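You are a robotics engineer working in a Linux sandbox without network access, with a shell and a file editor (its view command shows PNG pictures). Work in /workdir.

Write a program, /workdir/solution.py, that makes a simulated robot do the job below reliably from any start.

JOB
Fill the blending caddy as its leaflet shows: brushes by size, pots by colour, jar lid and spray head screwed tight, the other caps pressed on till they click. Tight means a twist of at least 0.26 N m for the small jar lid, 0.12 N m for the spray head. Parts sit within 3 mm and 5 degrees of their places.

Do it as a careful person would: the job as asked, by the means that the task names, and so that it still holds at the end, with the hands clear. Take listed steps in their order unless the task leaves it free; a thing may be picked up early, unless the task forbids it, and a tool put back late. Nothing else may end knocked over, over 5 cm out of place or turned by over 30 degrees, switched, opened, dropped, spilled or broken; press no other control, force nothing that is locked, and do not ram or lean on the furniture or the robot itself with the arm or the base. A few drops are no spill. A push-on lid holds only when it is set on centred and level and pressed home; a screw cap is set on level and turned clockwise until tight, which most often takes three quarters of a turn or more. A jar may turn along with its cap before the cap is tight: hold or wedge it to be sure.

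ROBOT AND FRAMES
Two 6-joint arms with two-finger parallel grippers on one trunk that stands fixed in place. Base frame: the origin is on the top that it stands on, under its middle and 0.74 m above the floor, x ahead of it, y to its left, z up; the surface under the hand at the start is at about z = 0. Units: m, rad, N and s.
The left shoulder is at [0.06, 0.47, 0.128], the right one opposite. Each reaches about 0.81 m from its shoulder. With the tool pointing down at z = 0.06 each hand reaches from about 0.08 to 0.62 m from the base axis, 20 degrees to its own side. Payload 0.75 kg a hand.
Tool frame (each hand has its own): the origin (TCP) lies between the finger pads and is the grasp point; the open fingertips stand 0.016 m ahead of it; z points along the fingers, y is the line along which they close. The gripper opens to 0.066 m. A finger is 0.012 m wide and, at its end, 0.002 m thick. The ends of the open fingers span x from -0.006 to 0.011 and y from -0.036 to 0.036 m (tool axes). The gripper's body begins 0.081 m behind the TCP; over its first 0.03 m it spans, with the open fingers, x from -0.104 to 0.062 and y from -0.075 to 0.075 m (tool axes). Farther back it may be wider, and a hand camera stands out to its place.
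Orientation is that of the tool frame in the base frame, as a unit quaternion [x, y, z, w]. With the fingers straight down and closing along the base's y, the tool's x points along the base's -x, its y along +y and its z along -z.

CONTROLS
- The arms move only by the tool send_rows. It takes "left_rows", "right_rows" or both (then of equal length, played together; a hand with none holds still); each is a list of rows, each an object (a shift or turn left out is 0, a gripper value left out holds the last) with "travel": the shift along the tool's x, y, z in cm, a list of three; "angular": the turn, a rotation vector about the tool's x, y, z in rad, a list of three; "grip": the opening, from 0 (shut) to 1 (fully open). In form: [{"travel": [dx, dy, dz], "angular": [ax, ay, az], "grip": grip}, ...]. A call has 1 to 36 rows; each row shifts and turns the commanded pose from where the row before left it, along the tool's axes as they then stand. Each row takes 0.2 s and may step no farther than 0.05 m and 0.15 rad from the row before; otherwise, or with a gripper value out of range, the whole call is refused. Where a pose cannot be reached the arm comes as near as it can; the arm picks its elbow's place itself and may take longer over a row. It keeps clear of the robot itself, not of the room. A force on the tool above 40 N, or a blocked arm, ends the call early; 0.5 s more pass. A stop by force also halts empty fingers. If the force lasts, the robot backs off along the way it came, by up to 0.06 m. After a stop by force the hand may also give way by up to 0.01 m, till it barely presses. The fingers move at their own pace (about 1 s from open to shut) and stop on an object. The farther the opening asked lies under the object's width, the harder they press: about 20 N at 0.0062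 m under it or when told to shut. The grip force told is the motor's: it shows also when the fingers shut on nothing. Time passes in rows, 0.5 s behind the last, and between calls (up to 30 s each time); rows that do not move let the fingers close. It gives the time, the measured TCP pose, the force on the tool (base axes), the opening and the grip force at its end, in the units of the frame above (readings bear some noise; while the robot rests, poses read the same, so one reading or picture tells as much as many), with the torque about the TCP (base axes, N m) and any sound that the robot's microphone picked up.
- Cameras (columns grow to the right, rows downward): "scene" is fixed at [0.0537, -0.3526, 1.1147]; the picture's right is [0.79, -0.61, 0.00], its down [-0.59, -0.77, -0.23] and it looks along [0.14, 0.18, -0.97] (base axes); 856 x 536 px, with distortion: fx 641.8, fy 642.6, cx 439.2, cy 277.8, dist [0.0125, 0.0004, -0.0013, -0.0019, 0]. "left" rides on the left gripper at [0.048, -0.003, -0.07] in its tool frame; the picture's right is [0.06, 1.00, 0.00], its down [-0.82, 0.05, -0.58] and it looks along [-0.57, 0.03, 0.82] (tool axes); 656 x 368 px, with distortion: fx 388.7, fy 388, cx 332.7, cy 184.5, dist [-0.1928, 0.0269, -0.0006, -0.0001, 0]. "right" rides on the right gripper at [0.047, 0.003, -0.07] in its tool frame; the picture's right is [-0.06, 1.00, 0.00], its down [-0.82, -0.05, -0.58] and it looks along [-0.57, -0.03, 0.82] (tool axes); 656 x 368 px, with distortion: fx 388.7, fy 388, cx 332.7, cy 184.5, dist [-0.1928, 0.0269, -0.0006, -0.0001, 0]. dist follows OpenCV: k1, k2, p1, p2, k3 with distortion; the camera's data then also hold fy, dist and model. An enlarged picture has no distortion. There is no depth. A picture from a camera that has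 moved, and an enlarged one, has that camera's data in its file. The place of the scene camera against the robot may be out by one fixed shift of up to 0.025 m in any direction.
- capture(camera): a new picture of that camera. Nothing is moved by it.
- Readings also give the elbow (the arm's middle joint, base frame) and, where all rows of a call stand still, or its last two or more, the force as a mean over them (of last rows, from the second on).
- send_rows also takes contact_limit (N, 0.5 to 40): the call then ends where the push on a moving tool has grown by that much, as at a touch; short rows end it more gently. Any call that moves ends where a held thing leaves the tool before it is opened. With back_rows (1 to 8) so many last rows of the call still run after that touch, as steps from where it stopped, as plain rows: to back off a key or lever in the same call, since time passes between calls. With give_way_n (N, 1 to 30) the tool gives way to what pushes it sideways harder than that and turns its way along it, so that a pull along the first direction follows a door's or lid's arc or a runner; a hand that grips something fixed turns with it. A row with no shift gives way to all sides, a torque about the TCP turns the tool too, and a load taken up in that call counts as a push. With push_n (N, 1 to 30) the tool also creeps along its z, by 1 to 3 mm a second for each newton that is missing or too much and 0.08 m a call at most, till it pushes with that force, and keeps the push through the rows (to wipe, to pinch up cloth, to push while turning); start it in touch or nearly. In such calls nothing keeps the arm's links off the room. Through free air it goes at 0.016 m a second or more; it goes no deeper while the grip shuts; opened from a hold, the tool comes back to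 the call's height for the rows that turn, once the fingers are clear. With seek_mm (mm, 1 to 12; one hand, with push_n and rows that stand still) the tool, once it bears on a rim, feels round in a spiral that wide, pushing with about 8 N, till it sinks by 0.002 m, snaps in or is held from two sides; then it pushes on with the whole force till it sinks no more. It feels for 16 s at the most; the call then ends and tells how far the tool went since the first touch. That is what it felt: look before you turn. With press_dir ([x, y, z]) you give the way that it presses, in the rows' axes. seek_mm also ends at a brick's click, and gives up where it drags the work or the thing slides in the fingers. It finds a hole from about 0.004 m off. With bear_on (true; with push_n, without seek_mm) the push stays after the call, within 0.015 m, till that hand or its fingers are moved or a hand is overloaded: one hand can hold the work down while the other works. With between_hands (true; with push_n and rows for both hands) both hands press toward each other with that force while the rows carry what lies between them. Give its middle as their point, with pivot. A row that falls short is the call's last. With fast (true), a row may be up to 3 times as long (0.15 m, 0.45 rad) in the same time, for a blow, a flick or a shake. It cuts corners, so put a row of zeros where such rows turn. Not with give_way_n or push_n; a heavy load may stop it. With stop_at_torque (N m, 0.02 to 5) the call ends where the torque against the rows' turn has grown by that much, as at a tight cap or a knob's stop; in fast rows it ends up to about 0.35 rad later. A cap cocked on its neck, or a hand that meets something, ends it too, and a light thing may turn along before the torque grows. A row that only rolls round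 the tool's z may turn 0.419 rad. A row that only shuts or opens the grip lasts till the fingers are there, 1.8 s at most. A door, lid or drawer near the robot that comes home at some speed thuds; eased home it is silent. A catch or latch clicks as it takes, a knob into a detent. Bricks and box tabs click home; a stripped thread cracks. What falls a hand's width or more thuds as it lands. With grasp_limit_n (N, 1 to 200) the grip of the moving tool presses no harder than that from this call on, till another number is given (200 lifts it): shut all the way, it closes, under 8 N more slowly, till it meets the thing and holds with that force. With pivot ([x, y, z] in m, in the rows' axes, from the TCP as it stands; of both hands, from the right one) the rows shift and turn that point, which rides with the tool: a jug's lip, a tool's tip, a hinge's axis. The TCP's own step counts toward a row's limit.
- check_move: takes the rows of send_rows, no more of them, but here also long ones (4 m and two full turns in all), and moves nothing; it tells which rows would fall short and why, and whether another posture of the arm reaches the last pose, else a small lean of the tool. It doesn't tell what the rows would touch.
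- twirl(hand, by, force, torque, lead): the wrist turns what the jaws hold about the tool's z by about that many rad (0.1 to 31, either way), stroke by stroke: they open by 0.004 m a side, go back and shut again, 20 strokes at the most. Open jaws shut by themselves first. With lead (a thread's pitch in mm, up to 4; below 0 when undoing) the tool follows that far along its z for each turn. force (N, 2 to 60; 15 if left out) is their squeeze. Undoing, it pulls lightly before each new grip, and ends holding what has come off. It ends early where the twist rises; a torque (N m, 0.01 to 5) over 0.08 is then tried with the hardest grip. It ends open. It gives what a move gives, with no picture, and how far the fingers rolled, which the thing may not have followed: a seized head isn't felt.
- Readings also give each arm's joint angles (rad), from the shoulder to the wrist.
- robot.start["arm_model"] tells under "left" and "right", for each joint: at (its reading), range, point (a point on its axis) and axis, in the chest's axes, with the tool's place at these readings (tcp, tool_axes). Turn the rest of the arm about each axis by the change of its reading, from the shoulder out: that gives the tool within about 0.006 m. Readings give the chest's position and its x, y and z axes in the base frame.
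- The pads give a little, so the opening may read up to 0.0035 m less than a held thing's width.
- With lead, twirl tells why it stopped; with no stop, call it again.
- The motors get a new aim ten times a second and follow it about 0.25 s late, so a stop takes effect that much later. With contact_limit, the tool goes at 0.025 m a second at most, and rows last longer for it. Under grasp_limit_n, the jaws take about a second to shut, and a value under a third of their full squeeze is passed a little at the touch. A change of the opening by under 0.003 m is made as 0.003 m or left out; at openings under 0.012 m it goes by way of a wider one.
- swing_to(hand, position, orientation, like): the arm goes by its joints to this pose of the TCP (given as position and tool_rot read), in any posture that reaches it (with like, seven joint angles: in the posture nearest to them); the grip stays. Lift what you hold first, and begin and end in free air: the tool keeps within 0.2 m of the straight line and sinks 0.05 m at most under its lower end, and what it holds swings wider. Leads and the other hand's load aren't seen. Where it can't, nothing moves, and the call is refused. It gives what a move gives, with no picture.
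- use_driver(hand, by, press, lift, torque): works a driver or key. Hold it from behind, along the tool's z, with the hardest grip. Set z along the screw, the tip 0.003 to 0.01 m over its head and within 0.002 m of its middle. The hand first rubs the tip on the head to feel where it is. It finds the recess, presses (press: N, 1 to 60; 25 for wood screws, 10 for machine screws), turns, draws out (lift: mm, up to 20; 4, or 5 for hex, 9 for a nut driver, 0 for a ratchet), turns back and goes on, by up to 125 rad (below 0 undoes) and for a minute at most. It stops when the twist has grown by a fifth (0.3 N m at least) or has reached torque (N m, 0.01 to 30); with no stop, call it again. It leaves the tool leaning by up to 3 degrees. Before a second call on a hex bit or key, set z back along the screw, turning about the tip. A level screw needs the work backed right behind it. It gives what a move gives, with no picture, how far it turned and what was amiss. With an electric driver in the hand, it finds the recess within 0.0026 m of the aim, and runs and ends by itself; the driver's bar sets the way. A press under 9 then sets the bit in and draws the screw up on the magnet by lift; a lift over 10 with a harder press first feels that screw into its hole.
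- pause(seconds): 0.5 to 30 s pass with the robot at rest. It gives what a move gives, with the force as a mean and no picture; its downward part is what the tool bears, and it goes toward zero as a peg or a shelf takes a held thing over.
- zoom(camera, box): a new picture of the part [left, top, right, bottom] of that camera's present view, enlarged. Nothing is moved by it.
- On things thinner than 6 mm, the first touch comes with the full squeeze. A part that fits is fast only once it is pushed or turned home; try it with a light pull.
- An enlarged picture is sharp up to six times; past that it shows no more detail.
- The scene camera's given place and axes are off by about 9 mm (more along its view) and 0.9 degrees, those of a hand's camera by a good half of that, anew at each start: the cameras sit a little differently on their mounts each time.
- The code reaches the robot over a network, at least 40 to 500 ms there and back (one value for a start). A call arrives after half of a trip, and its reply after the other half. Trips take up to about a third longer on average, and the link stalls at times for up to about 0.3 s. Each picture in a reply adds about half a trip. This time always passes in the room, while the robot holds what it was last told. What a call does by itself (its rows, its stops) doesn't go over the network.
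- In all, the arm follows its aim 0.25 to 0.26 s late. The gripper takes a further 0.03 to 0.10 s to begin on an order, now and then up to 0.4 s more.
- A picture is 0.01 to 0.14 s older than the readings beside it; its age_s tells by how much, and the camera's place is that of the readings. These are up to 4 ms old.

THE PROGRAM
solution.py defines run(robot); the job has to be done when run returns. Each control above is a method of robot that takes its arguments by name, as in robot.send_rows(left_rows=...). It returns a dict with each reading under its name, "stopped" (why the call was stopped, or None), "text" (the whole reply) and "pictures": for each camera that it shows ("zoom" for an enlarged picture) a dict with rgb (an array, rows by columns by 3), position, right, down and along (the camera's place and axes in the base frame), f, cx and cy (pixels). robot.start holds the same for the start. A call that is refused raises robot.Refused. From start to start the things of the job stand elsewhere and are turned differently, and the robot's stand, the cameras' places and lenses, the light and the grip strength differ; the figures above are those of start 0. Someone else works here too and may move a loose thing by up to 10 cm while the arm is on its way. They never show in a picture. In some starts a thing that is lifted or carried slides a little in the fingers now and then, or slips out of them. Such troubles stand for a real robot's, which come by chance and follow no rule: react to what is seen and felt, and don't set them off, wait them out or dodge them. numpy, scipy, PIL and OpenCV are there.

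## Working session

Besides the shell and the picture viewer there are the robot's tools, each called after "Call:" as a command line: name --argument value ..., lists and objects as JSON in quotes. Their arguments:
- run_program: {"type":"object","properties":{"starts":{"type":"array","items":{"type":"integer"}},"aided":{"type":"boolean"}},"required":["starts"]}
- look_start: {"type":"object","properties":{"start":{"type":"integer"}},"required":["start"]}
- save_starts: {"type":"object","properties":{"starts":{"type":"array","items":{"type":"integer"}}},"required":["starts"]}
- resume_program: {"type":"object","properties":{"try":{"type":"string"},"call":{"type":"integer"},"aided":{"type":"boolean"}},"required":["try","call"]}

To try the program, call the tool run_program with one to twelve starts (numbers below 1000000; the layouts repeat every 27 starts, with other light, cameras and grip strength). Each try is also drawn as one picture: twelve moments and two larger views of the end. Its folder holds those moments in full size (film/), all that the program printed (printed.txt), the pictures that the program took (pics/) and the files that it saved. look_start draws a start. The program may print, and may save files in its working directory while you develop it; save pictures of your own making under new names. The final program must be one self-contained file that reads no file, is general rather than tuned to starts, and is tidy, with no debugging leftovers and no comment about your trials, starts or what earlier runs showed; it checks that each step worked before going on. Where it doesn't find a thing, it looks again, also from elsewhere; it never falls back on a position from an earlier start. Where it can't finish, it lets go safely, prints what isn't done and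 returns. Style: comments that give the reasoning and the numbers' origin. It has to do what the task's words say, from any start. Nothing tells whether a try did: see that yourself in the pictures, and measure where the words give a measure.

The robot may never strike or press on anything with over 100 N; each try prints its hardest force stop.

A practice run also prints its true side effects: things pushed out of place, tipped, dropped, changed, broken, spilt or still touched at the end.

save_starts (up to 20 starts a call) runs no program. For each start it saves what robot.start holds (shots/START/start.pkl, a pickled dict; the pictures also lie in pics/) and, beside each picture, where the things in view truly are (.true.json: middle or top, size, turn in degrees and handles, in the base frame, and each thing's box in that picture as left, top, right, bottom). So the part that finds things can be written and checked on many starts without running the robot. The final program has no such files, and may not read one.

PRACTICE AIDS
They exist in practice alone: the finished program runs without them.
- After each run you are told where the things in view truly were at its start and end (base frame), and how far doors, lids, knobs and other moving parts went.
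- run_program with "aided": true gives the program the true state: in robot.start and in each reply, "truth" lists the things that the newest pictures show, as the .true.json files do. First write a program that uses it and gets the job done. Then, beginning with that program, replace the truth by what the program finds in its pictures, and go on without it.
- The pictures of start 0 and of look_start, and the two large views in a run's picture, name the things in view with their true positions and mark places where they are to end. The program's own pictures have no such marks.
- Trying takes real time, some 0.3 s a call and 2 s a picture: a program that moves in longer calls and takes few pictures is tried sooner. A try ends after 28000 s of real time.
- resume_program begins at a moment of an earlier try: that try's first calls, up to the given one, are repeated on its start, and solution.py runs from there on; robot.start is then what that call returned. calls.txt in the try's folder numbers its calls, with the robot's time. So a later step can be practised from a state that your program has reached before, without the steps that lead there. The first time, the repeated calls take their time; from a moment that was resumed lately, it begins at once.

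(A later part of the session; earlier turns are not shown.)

Call:
run_program --starts '[4]' --aided true

```text
start 4: the program ran to its end; ended at 9 s after 16 calls; force stops 0; side effects: none; picture: runs/005_start4/film.png
truly, at the start (base frame, m): blending caddy middle [0.301, -0.172, 0.045], turned -89.0 degrees; white paint pot middle [0.272, 0.036, 0.022], turned -86.0 degrees; teal paint pot middle [0.095, 0.094, 0.022], turned -169.0 degrees; blue paint pot middle [0.21, 0.059, 0.022], turned -109.0 degrees; purple paint pot middle [0.292, 0.094, 0.022], turned -87.0 degrees; small mist bottle middle [0.151, -0.031, 0.037], turned -20.0 degrees; small retarder jar middle [0.336, 0.168, 0.031], turned -159.0 degrees; rinse cup middle [0.502, 0.07, 0.033], turned 18.0 degrees; brush bridge middle [0.345, -0.355, 0.005], turned 0.0 degrees; white blending brush middle [0.31, -0.514, 0.018], turned 88.0 degrees; green blending brush middle [0.314, -0.411, 0.019], turned 88.0 degrees; blue blending brush middle [0.309, -0.621, 0.02], turned 88.0 degrees; red blending brush middle [0.317, -0.464, 0.021], turned 88.0 degrees; black blending brush middle [0.317, -0.568, 0.021], turned 88.0 degrees; white pot lid middle [0.246, 0.175, 0.006], turned 147.0 degrees; teal pot lid middle [0.405, 0.024, 0.006], turned -66.0 degrees
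truly, at the end (base frame, m): blending caddy middle [0.301, -0.172, 0.045], turned -89.0 degrees; white paint pot middle [0.272, 0.036, 0.022], turned -86.0 degrees; teal paint pot middle [0.095, 0.094, 0.022], turned -169.0 degrees; blue paint pot middle [0.21, 0.059, 0.022], turned -109.0 degrees; purple paint pot middle [0.292, 0.094, 0.022], turned -87.0 degrees; small mist bottle middle [0.151, -0.031, 0.037], turned -20.0 degrees; small retarder jar middle [0.336, 0.168, 0.031], turned -159.0 degrees; rinse cup middle [0.502, 0.07, 0.033], turned 18.0 degrees; brush bridge middle [0.345, -0.355, 0.005], turned 0.0 degrees; white blending brush middle [0.31, -0.514, 0.018], turned 88.0 degrees; green blending brush middle [0.314, -0.411, 0.019], turned 88.0 degrees; blue blending brush middle [0.309, -0.621, 0.02], turned 88.0 degrees; red blending brush middle [0.317, -0.464, 0.021], turned 88.0 degrees; black blending brush middle [0.317, -0.568, 0.021], turned 88.0 degrees; white pot lid middle [0.246, 0.175, 0.006], turned 147.0 degrees; teal pot lid middle [0.405, 0.024, 0.006], turned -66.0 degrees
```

```bash
cd /workdir; cat > tmp/mont.py <<'E'
import sys,cv2,numpy as np
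def mont(files,out,cols=2,w=None):
    ims=[cv2.imread(f) if isinstance(f,str) else f for f in files]
    if w: ims=[cv2.resize(i,(w,int(i.shape[0]*w/i.shape[1])),interpolation=cv2.INTER_AREA if w<i.shape[1] else cv2.INTER_CUBIC) for i in ims]
    H=max(i.shape[0] for i in ims);W=max(i.shape[1] for i in ims)
    rows=(len(ims)+cols-1)//cols
    a=np.zeros((rows*H,cols*W,3),np.uint8)
    for k,i in enumerate(ims):
        i=i.copy()
        if isinstance(files[k],str): cv2.putText(i,files[k].split('/')[-1][:-4],(3,14),0,0.5,(0,255,255),1)
        a[k//cols*H:k//cols*H+i.shape[0],k%cols*W:k%cols*W+i.shape[1]]=i
    cv2.imwrite(out,a)
if __name__=='__main__':
    mont(sys.argv[4:],sys.argv[1],int(sys.argv[2]),int(sys.argv[3]) or None)
E
P=runs/005_start4/pics; python3 tmp/mont.py tmp/a.png 2 0 $P/00[3-8]_zoom.png; python3 tmp/mont.py tmp/b.png 2 0 $P/009_zoom.png $P/01[01]_zoom.png $P/012_zoom.png; python3 tmp/mont.py tmp/c.png 2 0 $P/01[3-6]_zoom.png
```

```text
(no output)
```

View /workdir/tmp/a.png

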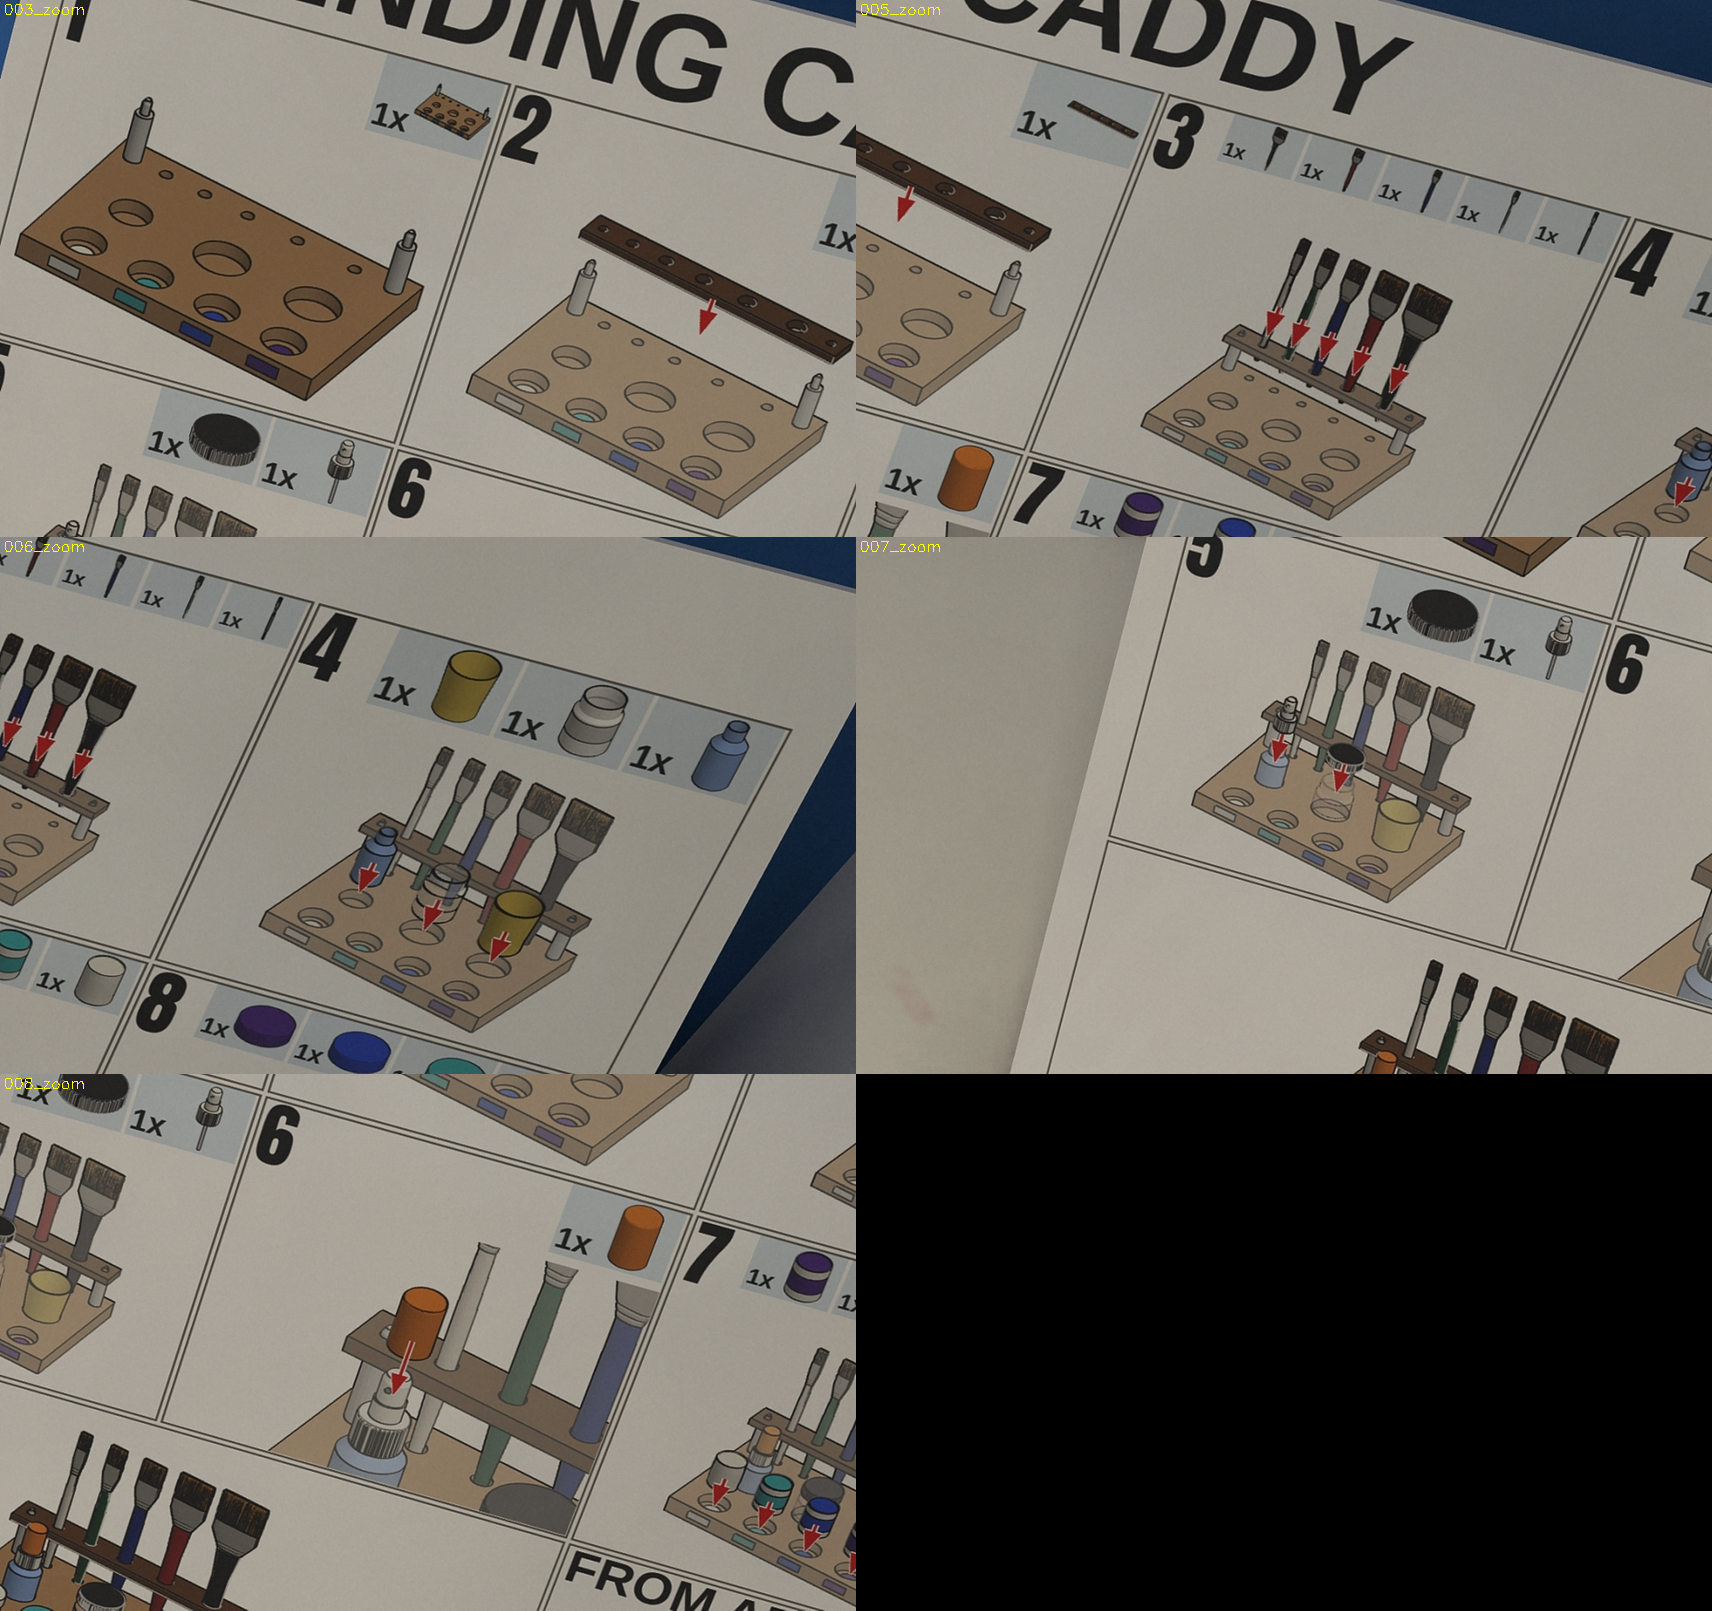

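View /workdir/tmp/b.png

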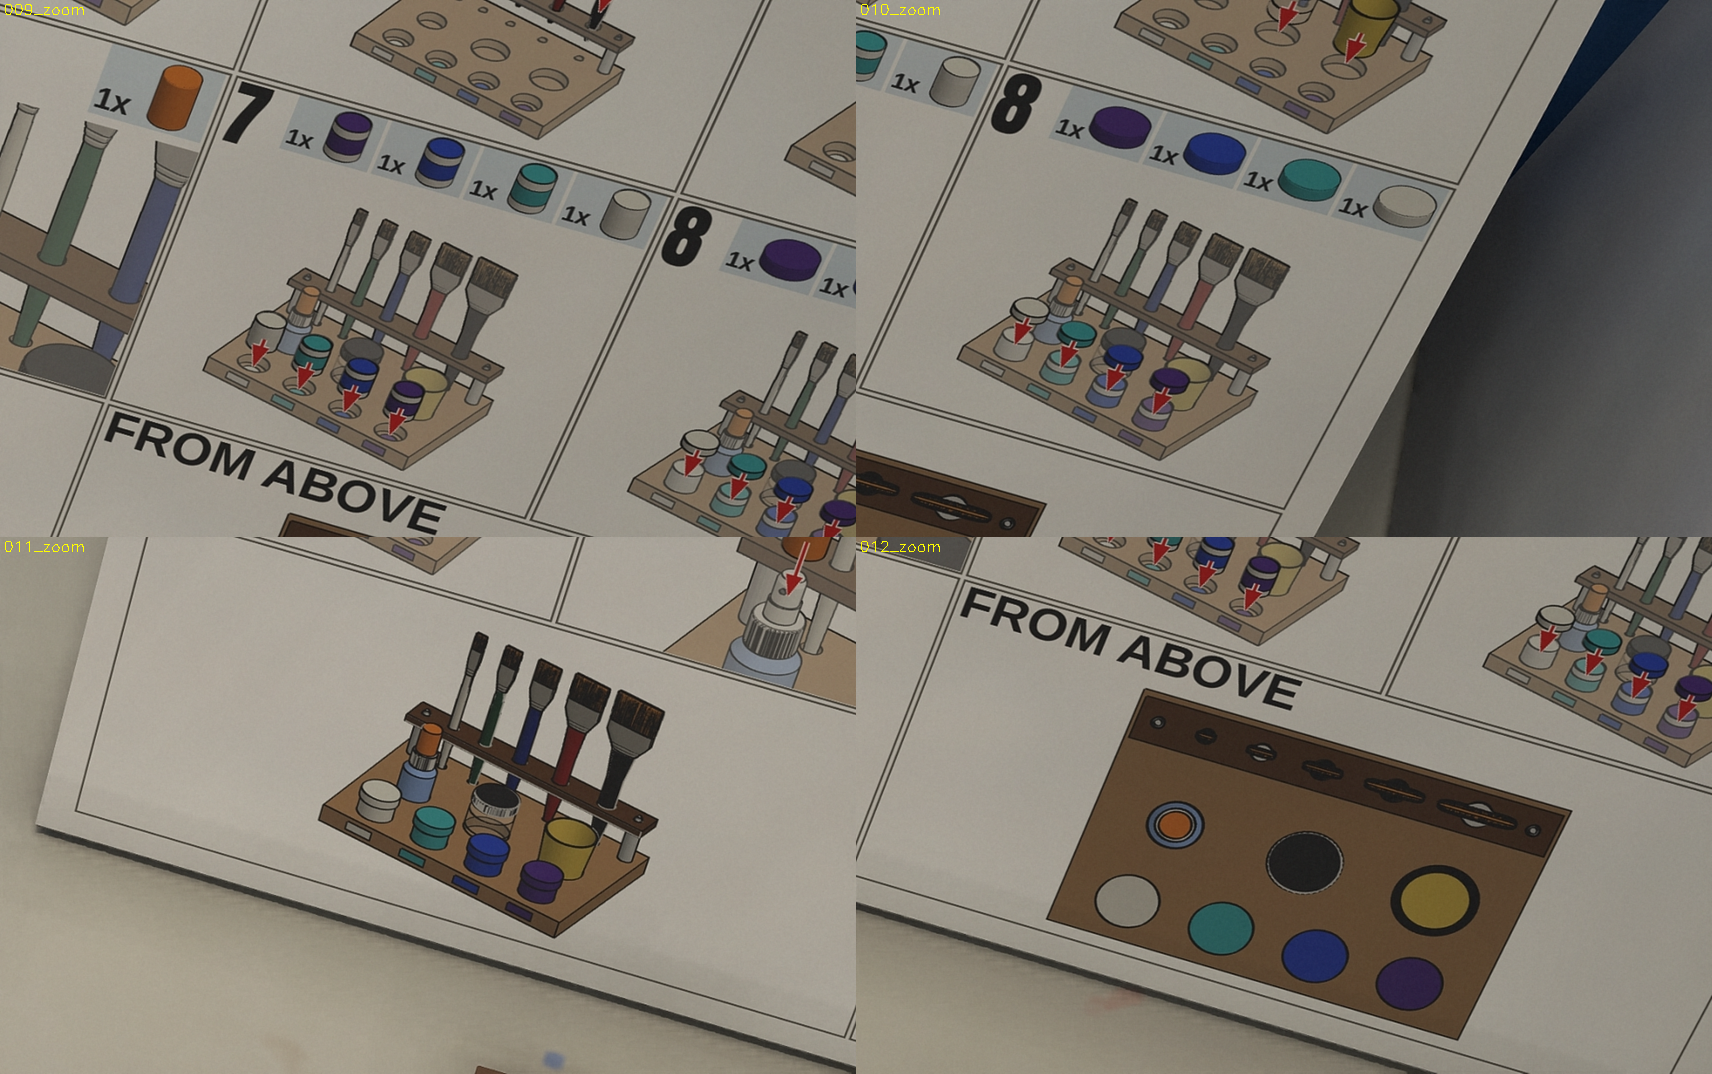

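View /workdir/tmp/c.png

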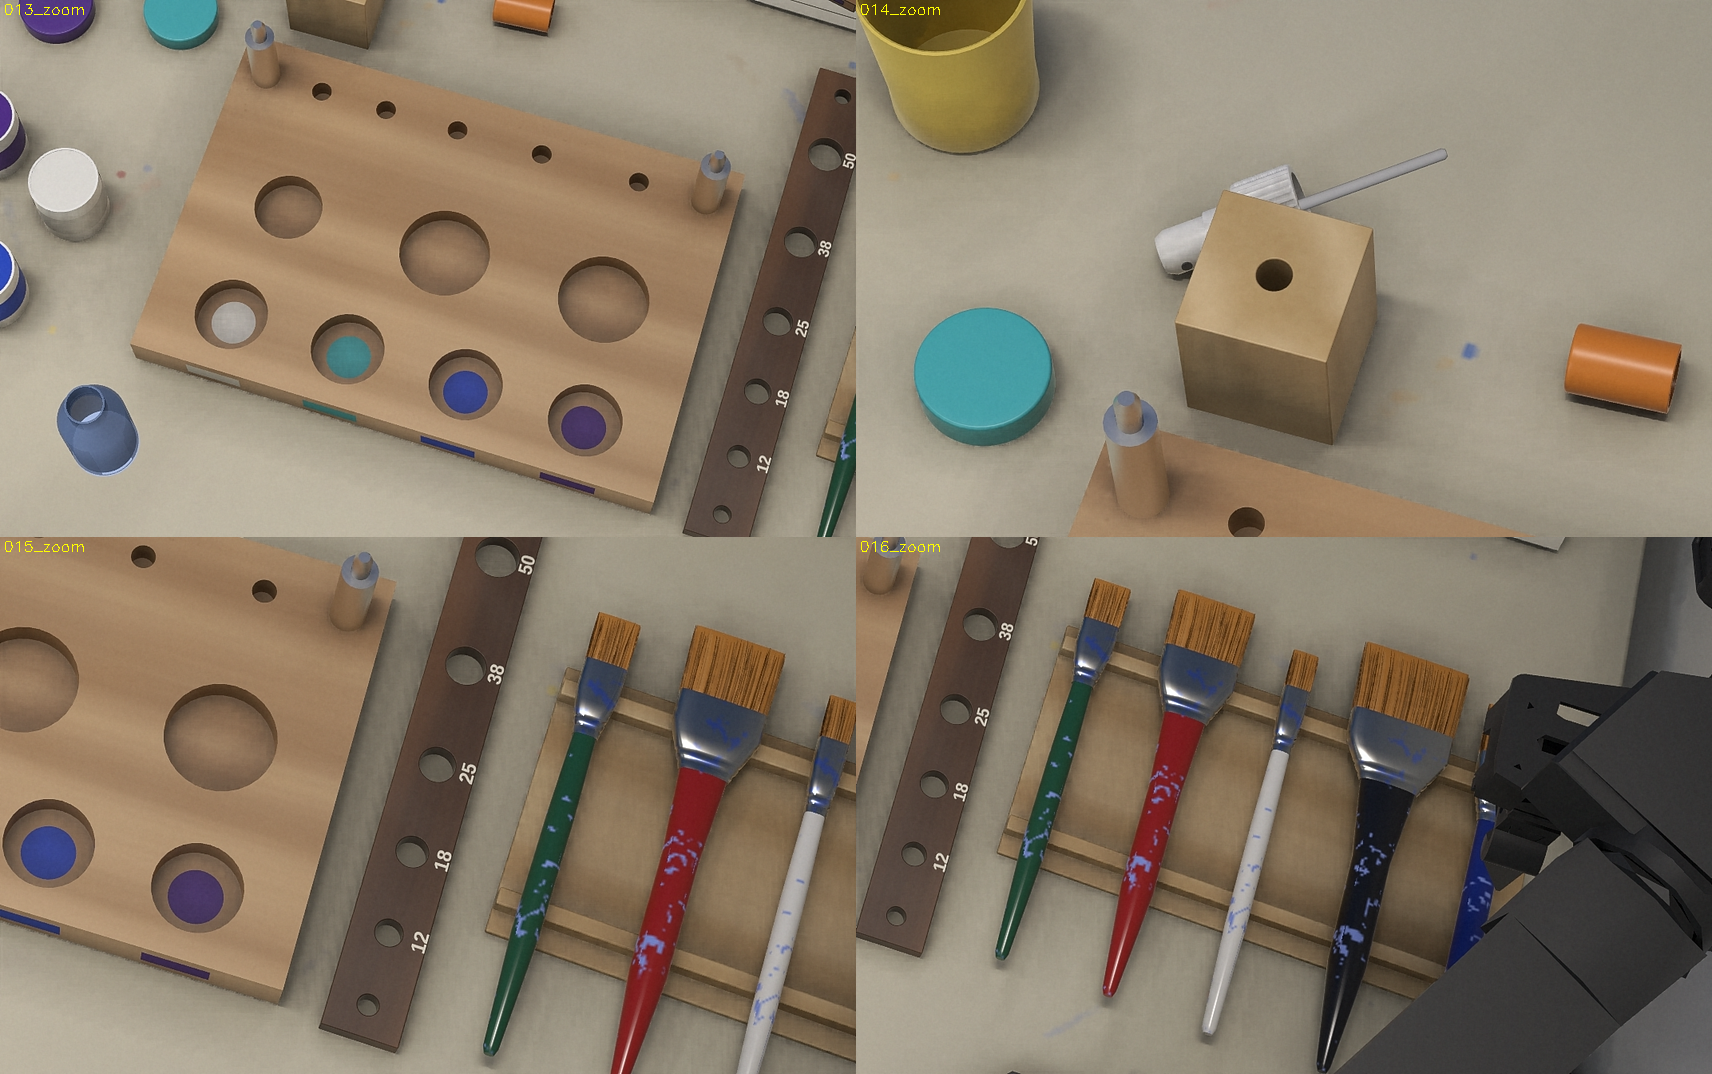

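```bash
cd /workdir
cat > solution.py <<'E'
import numpy as np, time
from scipy.spatial.transform import Rotation as Ro
np.set_printoptions(precision=4,suppress=True,linewidth=200)
def run(robot):
    def show(tag,r,t0):
        print(tag,'t',r['time'],'real %.2f'%(time.time()-t0),r['right_position'],r['right_tool_rot'],'F',r['right_ft_force'],'q',r['right_joint angles'],list(r['pictures']),r['stopped'])
    t0=time.time(); r=robot.swing_to(hand='right',position=[0.3,-0.3,0.2],orientation=[0,1,0,0]); show('swing',r,t0)
    def rows(tag,rw,**k):
        t0=time.time(); r=robot.send_rows(right_rows=rw,**k); show(tag,r,t0); return r
    r=rows('still',[{'travel':[0,0,0]}]); print(r['text'])
    for i in range(3): rows('still',[{'travel':[0,0,0]}])
    for i in range(8): rows('x+1mm',[{'travel':[-0.1,0,0]}])
    for i in range(8): rows('x-1mm',[{'travel':[0.1,0,0]}])
    for i in range(8): rows('y+1mm',[{'travel':[0,0.1,0]}])
    for i in range(8): rows('z+1mm',[{'travel':[0,0,-0.1]}])
    t0=time.time(); r=robot.capture(camera='right'); print(time.time()-t0, r.keys(), r['text'])
    t0=time.time(); r=robot.zoom(camera='right',box=[200,100,400,212]); print(time.time()-t0, r.keys(), r['text'],r['pictures']['zoom']['rgb'].shape)
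    t0=time.time(); r=robot.zoom(camera='right',box=[0,0,656,368]); print(time.time()-t0, r.keys(), r['text'],r['pictures']['zoom']['rgb'].shape)
    t0=time.time(); r=robot.zoom(camera='right',box=[200,100,300,200]); print(time.time()-t0, r.keys(), r['text'],r['pictures']['zoom']['rgb'].shape)
    t0=time.time(); r=robot.pause(seconds=1); show('pause',r,t0)
    t0=time.time(); r=robot.check_move(right_rows=[{'travel':[-50,0,0]}]); print(time.time()-t0, r)
E
```

```text
(no output)
```

Call:
run_program --starts '[4]'

```text
start 4: the program ran to its end; ended at 37 s after 43 calls; force stops 0; side effects: none; picture: runs/006_start4/film.png
truly, at the start (base frame, m): blending caddy middle [0.301, -0.172, 0.045], turned -89.0 degrees; white paint pot middle [0.272, 0.036, 0.022], turned -86.0 degrees; teal paint pot middle [0.095, 0.094, 0.022], turned -169.0 degrees; blue paint pot middle [0.21, 0.059, 0.022], turned -109.0 degrees; purple paint pot middle [0.292, 0.094, 0.022], turned -87.0 degrees; small mist bottle middle [0.151, -0.031, 0.037], turned -20.0 degrees; small retarder jar middle [0.336, 0.168, 0.031], turned -159.0 degrees; rinse cup middle [0.502, 0.07, 0.033], turned 18.0 degrees; brush bridge middle [0.345, -0.355, 0.005], turned 0.0 degrees; white blending brush middle [0.31, -0.514, 0.018], turned 88.0 degrees; green blending brush middle [0.314, -0.411, 0.019], turned 88.0 degrees; blue blending brush middle [0.309, -0.621, 0.02], turned 88.0 degrees; red blending brush middle [0.317, -0.464, 0.021], turned 88.0 degrees; black blending brush middle [0.317, -0.568, 0.021], turned 88.0 degrees; white pot lid middle [0.246, 0.175, 0.006], turned 147.0 degrees; teal pot lid middle [0.405, 0.024, 0.006], turned -66.0 degrees
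truly, at the end (base frame, m): blending caddy middle [0.301, -0.172, 0.045], turned -89.0 degrees; white paint pot middle [0.272, 0.036, 0.022], turned -86.0 degrees; teal paint pot middle [0.095, 0.094, 0.022], turned -169.0 degrees; blue paint pot middle [0.21, 0.059, 0.022], turned -109.0 degrees; purple paint pot middle [0.292, 0.094, 0.022], turned -87.0 degrees; small mist bottle middle [0.151, -0.031, 0.037], turned -20.0 degrees; small retarder jar middle [0.336, 0.168, 0.031], turned -159.0 degrees; rinse cup middle [0.502, 0.07, 0.033], turned 18.0 degrees; brush bridge middle [0.345, -0.355, 0.005], turned 0.0 degrees; white blending brush middle [0.31, -0.514, 0.018], turned 88.0 degrees; green blending brush middle [0.314, -0.411, 0.019], turned 88.0 degrees; blue blending brush middle [0.309, -0.621, 0.02], turned 88.0 degrees; red blending brush middle [0.317, -0.464, 0.021], turned 88.0 degrees; black blending brush middle [0.317, -0.568, 0.021], turned 88.0 degrees; white pot lid middle [0.246, 0.175, 0.006], turned 147.0 degrees; teal pot lid middle [0.405, 0.024, 0.006], turned -66.0 degrees
 0.628] [] None
y+1mm t 26.8 real 0.30 [0.2976, -0.2954, 0.1939] [0.0, 1.0, -0.006, -0.008] F [-4.6, -4.1, -2.6] q [0.634, -0.19, 0.0, 1.895, 0.0, 1.457, 0.632] [] None
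z+1mm t 27.7 real 0.31 [0.2978, -0.2951, 0.1942] [0.0, 1.0, -0.006, -0.009] F [-3.2, -4.3, -4.2] q [0.634, -0.188, 0.0, 1.894, 0.0, 1.459, 0.634] [] None
z+1mm t 28.6 real 0.63 [0.2977, -0.2951, 0.1954] [0.0, 1.0, -0.006, -0.009] F [-3.3, -3.8, -4.1] q [0.634, -0.188, 0.0, 1.89, 0.0, 1.463, 0.634] [] None
z+1mm t 29.5 real 0.31 [0.298, -0.2948, 0.1968] [0.0, 1.0, -0.006, -0.008] F [-3.5, -4.6, -3.5] q [0.634, -0.188, 0.0, 1.885, 0.0, 1.466, 0.634] [] None
z+1mm t 30.4 real 0.30 [0.2982, -0.2945, 0.1976] [0.0, 1.0, -0.006, -0.008] F [-3.9, -3.7, -3.1] q [0.635, -0.188, 0.0, 1.881, 0.0, 1.47, 0.634] [] None
z+1mm t 31.3 real 0.31 [0.2982, -0.2945, 0.1981] [0.0, 1.0, -0.006, -0.008] F [-4.5, -4.6, -3.9] q [0.635, -0.188, 0.0, 1.88, 0.0, 1.471, 0.634] [] None
z+1mm t 32.2 real 0.32 [0.2985, -0.2943, 0.1994] [0.0, 1.0, -0.006, -0.008] F [-4.1, -3.3, -3.0] q [0.635, -0.188, 0.0, 1.876, 0.0, 1.475, 0.634] [] None
z+1mm t 33.1 real 0.30 [0.2987, -0.2942, 0.2] [0.0, 1.0, -0.006, -0.008] F [-3.8, -2.8, -3.2] q [0.635, -0.188, 0.0, 1.873, 0.0, 1.477, 0.634] [] None
z+1mm t 34.0 real 0.67 [0.2983, -0.2944, 0.201] [0.0, 1.0, -0.006, -0.009] F [-3.1, -3.5, -4.1] q [0.635, -0.188, 0.0, 1.871, 0.0, 1.482, 0.634] [] None
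0.5014395713806152 dict_keys(['stopped', 'text', 'taken', 'pictures']) taken
0.48095202445983887 dict_keys(['stopped', 'text', '3.19 times; it has an f, cx and cy of its own', 'pictures']) 3.19 times; it has an f, cx and cy of its own (373, 656, 3)
0.491241455078125 dict_keys(['stopped', 'text', '0.75 times; it has an f, cx and cy of its own', 'pictures']) 0.75 times; it has an f, cx and cy of its own (373, 656, 3)
0.4171767234802246 dict_keys(['stopped', 'text', '3.61 times; it has an f, cx and cy of its own', 'pictures']) 3.61 times; it has an f, cx and cy of its own (373, 656, 3)
pause t 36.9 real 0.53 [0.2985, -0.2941, 0.2014] [-0.001, 1.0, -0.006, -0.009] F [-2.8, -3.0, -3.0] q [0.635, -0.188, 0.0, 1.869, 0.0, 1.482, 0.634] [] None
0.15351653099060059 {'stopped': None, 'text': 'right hand would fall short: row 1 (row 1: the arm is stretched; short by 0.233 m and 0.0 rad; no clear posture reaches the last pose from here)', 'right hand would fall short': 'row 1 (row 1: the arm is stretched; short by 0.233 m and 0.0 rad; no clear posture reaches the last pose from here)', 'pictures': {}}
```

```bash
cd /workdir; cat $(ls -d runs/* | tail -1)/printed.txt | cut -c1-260
```

```text
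swing t 1.4 real 0.48 [0.2979, -0.2987, 0.1982] [-0.002, 1.0, -0.003, -0.004] F [-0.6, 1.8, 2.9] q [0.623, -0.204, 0.0, 1.895, 0.002, 1.461, 0.618] [] None
still t 2.2 real 0.31 [0.2982, -0.2988, 0.1975] [-0.002, 1.0, -0.003, -0.004] F [-0.3, 2.0, 2.5] q [0.623, -0.204, 0.0, 1.897, 0.002, 1.459, 0.618] [] None
time: 2.2
left_position: [0.2872, -0.0028, 0.2147]
left_tool_rot: [0.004, 1.0, 0.011, -0.006]
left_ft_force: [2.2, -6.4, 3.7]
left_mean force: [3.56, -7.36, 3.58]
left_moment: [0.07, 0.0, 0.03]
left_gripper_width: 0.066
left_finger_force: 0.0
left_joint angles: [1.122, 0.763, 0.0, 0.429, 0.003, 1.972, 1.114]
left_elbow: [0.1689, 0.2438, 0.3039]
right_position: [0.2982, -0.2988, 0.1975]
right_tool_rot: [-0.002, 1.0, -0.003, -0.004]
right_ft_force: [-0.3, 2.0, 2.5]
right_mean force: [-0.07, 1.86, 3.02]
right_moment: [-0.03, 0.14, -0.12]
right_gripper_width: 0.066
right_finger_force: 0.1
right_joint angles: [0.623, -0.204, 0.0, 1.897, 0.002, 1.459, 0.618]
right_elbow: [0.058, -0.471, 0.4339]
right joints allow a turn about the tool's z of: [2.443, -3.665]
chest position: [0.0001, 0.0002, 0.128]
chest axes: [[1.0, 0.0, 0.0], [0.0, 1.0, 0.0], [0.0, 0.0, 1.0]]
still t 3.1 real 0.30 [0.2982, -0.2989, 0.1973] [-0.002, 1.0, -0.003, -0.004] F [-0.6, 1.5, 2.9] q [0.621, -0.204, 0.0, 1.897, 0.002, 1.459, 0.618] [] None
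still t 4.0 real 0.31 [0.2982, -0.299, 0.1972] [-0.002, 1.0, -0.003, -0.004] F [0.8, 1.5, 3.1] q [0.621, -0.204, 0.0, 1.897, 0.002, 1.459, 0.618] [] None
still t 4.9 real 0.30 [0.2982, -0.299, 0.1971] [-0.002, 1.0, -0.003, -0.005] F [-0.1, 2.1, 1.9] q [0.621, -0.204, 0.0, 1.899, 0.002, 1.459, 0.618] [] None
x+1mm t 5.8 real 0.30 [0.2981, -0.2995, 0.1967] [-0.002, 1.0, -0.003, -0.005] F [-2.7, -0.8, 1.2] q [0.62, -0.202, 0.0, 1.899, 0.002, 1.459, 0.616] [] None
x+1mm t 6.7 real 0.69 [0.2982, -0.2995, 0.1965] [-0.002, 1.0, -0.003, -0.005] F [-3.0, 0.0, 0.5] q [0.62, -0.202, 0.0, 1.899, 0.002, 1.459, 0.616] [] None
x+1mm t 7.7 real 0.30 [0.299, -0.3001, 0.1956] [-0.002, 1.0, -0.004, -0.007] F [-4.6, -1.9, -1.4] q [0.618, -0.199, 0.0, 1.899, 0.002, 1.459, 0.613] [] None
x+1mm t 8.6 real 0.30 [0.3001, -0.3007, 0.1948] [-0.002, 1.0, -0.005, -0.008] F [-5.6, -1.7, -2.1] q [0.613, -0.195, 0.0, 1.899, 0.002, 1.457, 0.609] [] None
x+1mm t 9.5 real 0.31 [0.3002, -0.3008, 0.1939] [-0.002, 1.0, -0.006, -0.009] F [-5.6, -2.1, -2.5] q [0.613, -0.192, 0.0, 1.897, 0.002, 1.457, 0.607] [] None
x+1mm t 10.4 real 0.30 [0.3013, -0.3004, 0.1945] [-0.002, 1.0, -0.005, -0.008] F [-5.4, -2.7, -3.4] q [0.613, -0.19, 0.0, 1.895, 0.002, 1.457, 0.607] [] None
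x+1mm t 11.2 real 0.32 [0.3023, -0.3001, 0.1945] [-0.002, 1.0, -0.005, -0.008] F [-6.0, -2.4, -3.3] q [0.611, -0.188, 0.0, 1.892, 0.002, 1.457, 0.607] [] None
x+1mm t 12.2 real 0.67 [0.3031, -0.2996, 0.1944] [-0.002, 1.0, -0.005, -0.008] F [-5.6, -3.4, -3.3] q [0.611, -0.185, 0.0, 1.888, 0.002, 1.457, 0.606] [] None
x-1mm t 13.1 real 0.31 [0.3033, -0.2996, 0.1945] [-0.002, 1.0, -0.005, -0.008] F [-4.0, -1.5, -0.5] q [0.611, -0.185, 0.0, 1.888, 0.002, 1.457, 0.606] [] None
x-1mm t 14.0 real 0.31 [0.3033, -0.2996, 0.1946] [-0.002, 1.0, -0.005, -0.008] F [-1.9, 0.3, -0.9] q [0.611, -0.185, 0.0, 1.888, 0.002, 1.457, 0.606] [] None
x-1mm t 15.0 real 0.34 [0.3034, -0.2996, 0.1946] [-0.002, 1.0, -0.005, -0.008] F [0.6, 1.9, 1.4] q [0.611, -0.185, 0.0, 1.888, 0.002, 1.457, 0.606] [] None
x-1mm t 15.9 real 0.31 [0.3034, -0.2997, 0.1945] [-0.002, 1.0, -0.005, -0.008] F [2.6, 3.0, 2.7] q [0.609, -0.185, 0.0, 1.888, 0.002, 1.457, 0.606] [] None
x-1mm t 16.8 real 0.32 [0.3032, -0.2998, 0.1943] [-0.002, 1.0, -0.005, -0.008] F [5.2, 2.7, 1.2] q [0.609, -0.185, 0.0, 1.888, 0.0, 1.457, 0.606] [] None
x-1mm t 17.7 real 0.65 [0.3024, -0.3005, 0.1932] [-0.002, 1.0, -0.006, -0.01] F [5.9, 3.8, 2.4] q [0.609, -0.185, 0.0, 1.894, 0.0, 1.457, 0.606] [] None
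x-1mm t 18.6 real 0.32 [0.3023, -0.3006, 0.1931] [-0.002, 1.0, -0.006, -0.01] F [5.8, 2.8, 0.3] q [0.611, -0.185, 0.0, 1.894, 0.0, 1.457, 0.606] [] None
x-1mm t 19.5 real 0.32 [0.3018, -0.3008, 0.1939] [-0.001, 1.0, -0.006, -0.009] F [6.3, 4.4, 1.9] q [0.611, -0.188, 0.0, 1.894, 0.0, 1.457, 0.607] [] None
y+1mm t 20.4 real 0.31 [0.3011, -0.3007, 0.1935] [0.0, 1.0, -0.006, -0.009] F [5.4, 3.1, 2.6] q [0.613, -0.19, 0.0, 1.897, 0.0, 1.457, 0.611] [] None
y+1mm t 21.3 real 0.32 [0.3003, -0.2999, 0.1935] [0.0, 1.0, -0.006, -0.009] F [4.2, 2.9, 1.4] q [0.616, -0.19, 0.0, 1.897, 0.0, 1.457, 0.614] [] None
y+1mm t 22.2 real 0.31 [0.2995, -0.2988, 0.1935] [0.0, 1.0, -0.006, -0.009] F [1.7, -0.3, 0.6] q [0.62, -0.19, 0.0, 1.897, 0.0, 1.457, 0.618] [] None
y+1mm t 23.1 real 0.69 [0.2995, -0.2988, 0.1935] [0.0, 1.0, -0.006, -0.009] F [2.2, -0.1, 0.8] q [0.62, -0.19, 0.0, 1.897, 0.0, 1.457, 0.618] [] None
y+1mm t 24.1 real 0.32 [0.2991, -0.298, 0.1936] [0.0, 1.0, -0.006, -0.009] F [-0.4, -1.1, -1.9] q [0.623, -0.19, 0.0, 1.897, 0.0, 1.457, 0.621] [] None
y+1mm t 25.0 real 0.32 [0.2987, -0.2973, 0.1939] [0.0, 1.0, -0.006, -0.009] F [-2.3, -3.7, -1.3] q [0.625, -0.19, 0.0, 1.897, 0.0, 1.457, 0.625] [] None
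y+1mm t 25.9 real 0.31 [0.2981, -0.2963, 0.1937] [0.0, 1.0, -0.006, -0.009] F [-4.1, -3.9, -1.9] q [0.63, -0.19, 0.0, 1.897, 0.0, 1.457, 0.628] [] None
y+1mm t 26.8 real 0.30 [0.2976, -0.2954, 0.1939] [0.0, 1.0, -0.006, -0.008] F [-4.6, -4.1, -2.6] q [0.634, -0.19, 0.0, 1.895, 0.0, 1.457, 0.632] [] None
z+1mm t 27.7 real 0.31 [0.2978, -0.2951, 0.1942] [0.0, 1.0, -0.006, -0.009] F [-3.2, -4.3, -4.2] q [0.634, -0.188, 0.0, 1.894, 0.0, 1.459, 0.634] [] None
z+1mm t 28.6 real 0.63 [0.2977, -0.2951, 0.1954] [0.0, 1.0, -0.006, -0.009] F [-3.3, -3.8, -4.1] q [0.634, -0.188, 0.0, 1.89, 0.0, 1.463, 0.634] [] None
z+1mm t 29.5 real 0.31 [0.298, -0.2948, 0.1968] [0.0, 1.0, -0.006, -0.008] F [-3.5, -4.6, -3.5] q [0.634, -0.188, 0.0, 1.885, 0.0, 1.466, 0.634] [] None
z+1mm t 30.4 real 0.30 [0.2982, -0.2945, 0.1976] [0.0, 1.0, -0.006, -0.008] F [-3.9, -3.7, -3.1] q [0.635, -0.188, 0.0, 1.881, 0.0, 1.47, 0.634] [] None
z+1mm t 31.3 real 0.31 [0.2982, -0.2945, 0.1981] [0.0, 1.0, -0.006, -0.008] F [-4.5, -4.6, -3.9] q [0.635, -0.188, 0.0, 1.88, 0.0, 1.471, 0.634] [] None
z+1mm t 32.2 real 0.32 [0.2985, -0.2943, 0.1994] [0.0, 1.0, -0.006, -0.008] F [-4.1, -3.3, -3.0] q [0.635, -0.188, 0.0, 1.876, 0.0, 1.475, 0.634] [] None
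z+1mm t 33.1 real 0.30 [0.2987, -0.2942, 0.2] [0.0, 1.0, -0.006, -0.008] F [-3.8, -2.8, -3.2] q [0.635, -0.188, 0.0, 1.873, 0.0, 1.477, 0.634] [] None
z+1mm t 34.0 real 0.67 [0.2983, -0.2944, 0.201] [0.0, 1.0, -0.006, -0.009] F [-3.1, -3.5, -4.1] q [0.635, -0.188, 0.0, 1.871, 0.0, 1.482, 0.634] [] None
0.5014395713806152 dict_keys(['stopped', 'text', 'taken', 'pictures']) taken
0.48095202445983887 dict_keys(['stopped', 'text', '3.19 times; it has an f, cx and cy of its own', 'pictures']) 3.19 times; it has an f, cx and cy of its own (373, 656, 3)
0.491241455078125 dict_keys(['stopped', 'text', '0.75 times; it has an f, cx and cy of its own', 'pictures']) 0.75 times; it has an f, cx and cy of its own (373, 656, 3)
0.4171767234802246 dict_keys(['stopped', 'text', '3.61 times; it has an f, cx and cy of its own', 'pictures']) 3.61 times; it has an f, cx and cy of its own (373, 656, 3)
pause t 36.9 real 0.53 [0.2985, -0.2941, 0.2014] [-0.001, 1.0, -0.006, -0.009] F [-2.8, -3.0, -3.0] q [0.635, -0.188, 0.0, 1.869, 0.0, 1.482, 0.634] [] None
0.15351653099060059 {'stopped': None, 'text': 'right hand would fall short: row 1 (row 1: the arm is stretched; short by 0.233 m and 0.0 rad; no clear posture reaches the last pose from here)', 'right hand would fall short': 'row 1 (row 1: the arm is stretched
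```

```bash
cd /workdir
cat > solution.py <<'E'
import numpy as np, cv2
def run(robot):
    s=robot.start['pictures']['scene']
    r=robot.swing_to(hand='right',position=[0.22,-0.6,0.28],orientation=[0,1,0,0])
    r=robot.swing_to(hand='left',position=[0.25,0.65,0.2],orientation=[0,1,0,0])
    def z(x,y,w=130):
        h=w*536/856
        b=[int(x-w/2),int(y-h/2),int(x+w/2),int(y+h/2)]
        b=[max(b[0],0),max(b[1],0),min(b[2],856),min(b[3],536)]
        r=robot.zoom(camera='scene',box=b)
    if s['position'][2]<0.7:
        for x,y in [(370,305),(440,305),(280,385),(180,405),(420,400),(320,290),(560,270),(530,350)]: z(x,y)
        z(560,320,300)
    else:
        z(440,185); z(560,205); z(505,285,220); z(610,310,280); z(350,190)
E
```

```text
(no output)
```

Call:
run_program --starts '[7,6]'

```text
start 7: the program ran to its end; ended at 7 s after 11 calls; force stops 0; side effects: none; picture: runs/007_start7/film.png
truly, at the start (base frame, m): blending caddy middle [0.229, -0.172, 0.045], turned -93.0 degrees; white paint pot middle [0.233, 0.024, 0.022], turned -94.0 degrees; teal paint pot middle [0.162, 0.094, 0.022], turned -106.0 degrees; blue paint pot middle [0.085, -0.037, 0.022], turned -70.0 degrees; purple paint pot middle [0.242, 0.091, 0.022], turned 67.0 degrees; small mist bottle middle [0.383, 0.318, 0.037], turned 165.0 degrees; small retarder jar middle [0.336, 0.201, 0.031], turned 7.0 degrees; rinse cup middle [0.506, 0.034, 0.033], turned -12.0 degrees; brush bridge middle [0.295, -0.355, 0.005], turned 0.0 degrees; white blending brush middle [0.315, -0.522, 0.018], turned 96.0 degrees; green blending brush middle [0.306, -0.419, 0.019], turned 96.0 degrees; blue blending brush middle [0.329, -0.628, 0.02], turned 96.0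 degrees; red blending brush middle [0.316, -0.471, 0.021], turned 96.0 degrees; black blending brush middle [0.329, -0.575, 0.021], turned 96.0 degrees; white pot lid middle [0.253, 0.185, 0.006], turned -104.0 degrees; teal pot lid middle [0.335, 0.016, 0.006], turned -85.0 degrees
truly, at the end (base frame, m): blending caddy middle [0.229, -0.172, 0.045], turned -93.0 degrees; white paint pot middle [0.233, 0.024, 0.022], turned -94.0 degrees; teal paint pot middle [0.162, 0.094, 0.022], turned -106.0 degrees; blue paint pot middle [0.085, -0.037, 0.022], turned -70.0 degrees; purple paint pot middle [0.242, 0.091, 0.022], turned 67.0 degrees; small mist bottle middle [0.383, 0.318, 0.037], turned 165.0 degrees; small retarder jar middle [0.336, 0.201, 0.031], turned 7.0 degrees; rinse cup middle [0.506, 0.034, 0.033], turned -12.0 degrees; brush bridge middle [0.295, -0.355, 0.005], turned 0.0 degrees; white blending brush middle [0.315, -0.522, 0.018], turned 96.0 degrees; green blending brush middle [0.306, -0.419, 0.019], turned 96.0 degrees; blue blending brush middle [0.329, -0.628, 0.02], turned 96.0 degrees; red blending brush middle [0.316, -0.471, 0.021], turned 96.0 degrees; black blending brush middle [0.329, -0.575, 0.021], turned 96.0 degrees; white pot lid middle [0.253, 0.185, 0.006], turned -104.0 degrees; teal pot lid middle [0.335, 0.016, 0.006], turned -85.0 degrees

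start 6: the program ran to its end; ended at 4 s after 7 calls; force stops 0; side effects: none; picture: runs/007_start6/film.png
truly, at the start (base frame, m): blending caddy middle [0.295, -0.22, 0.045], turned -90.0 degrees; white paint pot middle [0.295, 0.049, 0.022], turned 167.0 degrees; teal paint pot middle [0.136, 0.025, 0.022], turned 13.0 degrees; blue paint pot middle [0.129, -0.078, 0.022], turned -3.0 degrees; purple paint pot middle [0.243, -0.012, 0.022], turned 101.0 degrees; small mist bottle middle [0.603, -0.058, 0.037], turned 23.0 degrees; small retarder jar middle [0.358, 0.109, 0.031], turned -89.0 degrees; rinse cup middle [0.467, 0.213, 0.033], turned 143.0 degrees; brush bridge middle [0.288, -0.407, 0.005], turned -1.0 degrees; white blending brush middle [0.37, -0.571, 0.018], turned 84.0 degrees; green blending brush middle [0.383, -0.468, 0.019], turned 84.0 degrees; blue blending brush middle [0.361, -0.677, 0.02], turned 84.0 degrees; red blending brush middle [0.382, -0.521, 0.021], turned 84.0 degrees; black blending brush middle [0.373, -0.625, 0.021], turned 84.0 degrees; white pot lid middle [0.264, 0.113, 0.006], turned 9.0 degrees; teal pot lid middle [0.354, -0.025, 0.006], turned -74.0 degrees
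truly, at the end (base frame, m): blending caddy middle [0.295, -0.22, 0.045], turned -90.0 degrees; white paint pot middle [0.295, 0.049, 0.022], turned 167.0 degrees; teal paint pot middle [0.136, 0.025, 0.022], turned 13.0 degrees; blue paint pot middle [0.129, -0.078, 0.022], turned -3.0 degrees; purple paint pot middle [0.243, -0.012, 0.022], turned 101.0 degrees; small mist bottle middle [0.603, -0.058, 0.037], turned 23.0 degrees; small retarder jar middle [0.358, 0.109, 0.031], turned -89.0 degrees; rinse cup middle [0.467, 0.213, 0.033], turned 143.0 degrees; brush bridge middle [0.288, -0.407, 0.005], turned -1.0 degrees; white blending brush middle [0.37, -0.571, 0.018], turned 84.0 degrees; green blending brush middle [0.383, -0.468, 0.019], turned 84.0 degrees; blue blending brush middle [0.361, -0.677, 0.02], turned 84.0 degrees; red blending brush middle [0.382, -0.521, 0.021], turned 84.0 degrees; black blending brush middle [0.373, -0.625, 0.021], turned 84.0 degrees; white pot lid middle [0.264, 0.113, 0.006], turned 9.0 degrees; teal pot lid middle [0.354, -0.025, 0.006], turned -74.0 degrees
```

```bash
cd /workdir; ls runs; P=$(ls -d runs/*start7)/pics; ls $P; python3 tmp/mont.py tmp/a.png 2 0 $(ls $P/*zoom.png | head -6)
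```

```text
002_start1
004_start4
005_start4
006_start4
007_start6
007_start7
000_left.json
000_left.png
000_right.json
000_right.png
000_scene.json
000_scene.png
003_zoom.json
003_zoom.png
004_zoom.json
004_zoom.png
006_zoom.json
006_zoom.png
007_zoom.json
007_zoom.png
008_zoom.json
008_zoom.png
009_zoom.json
009_zoom.png
010_zoom.json
010_zoom.png
011_zoom.json
011_zoom.png
012_zoom.json
012_zoom.png
```

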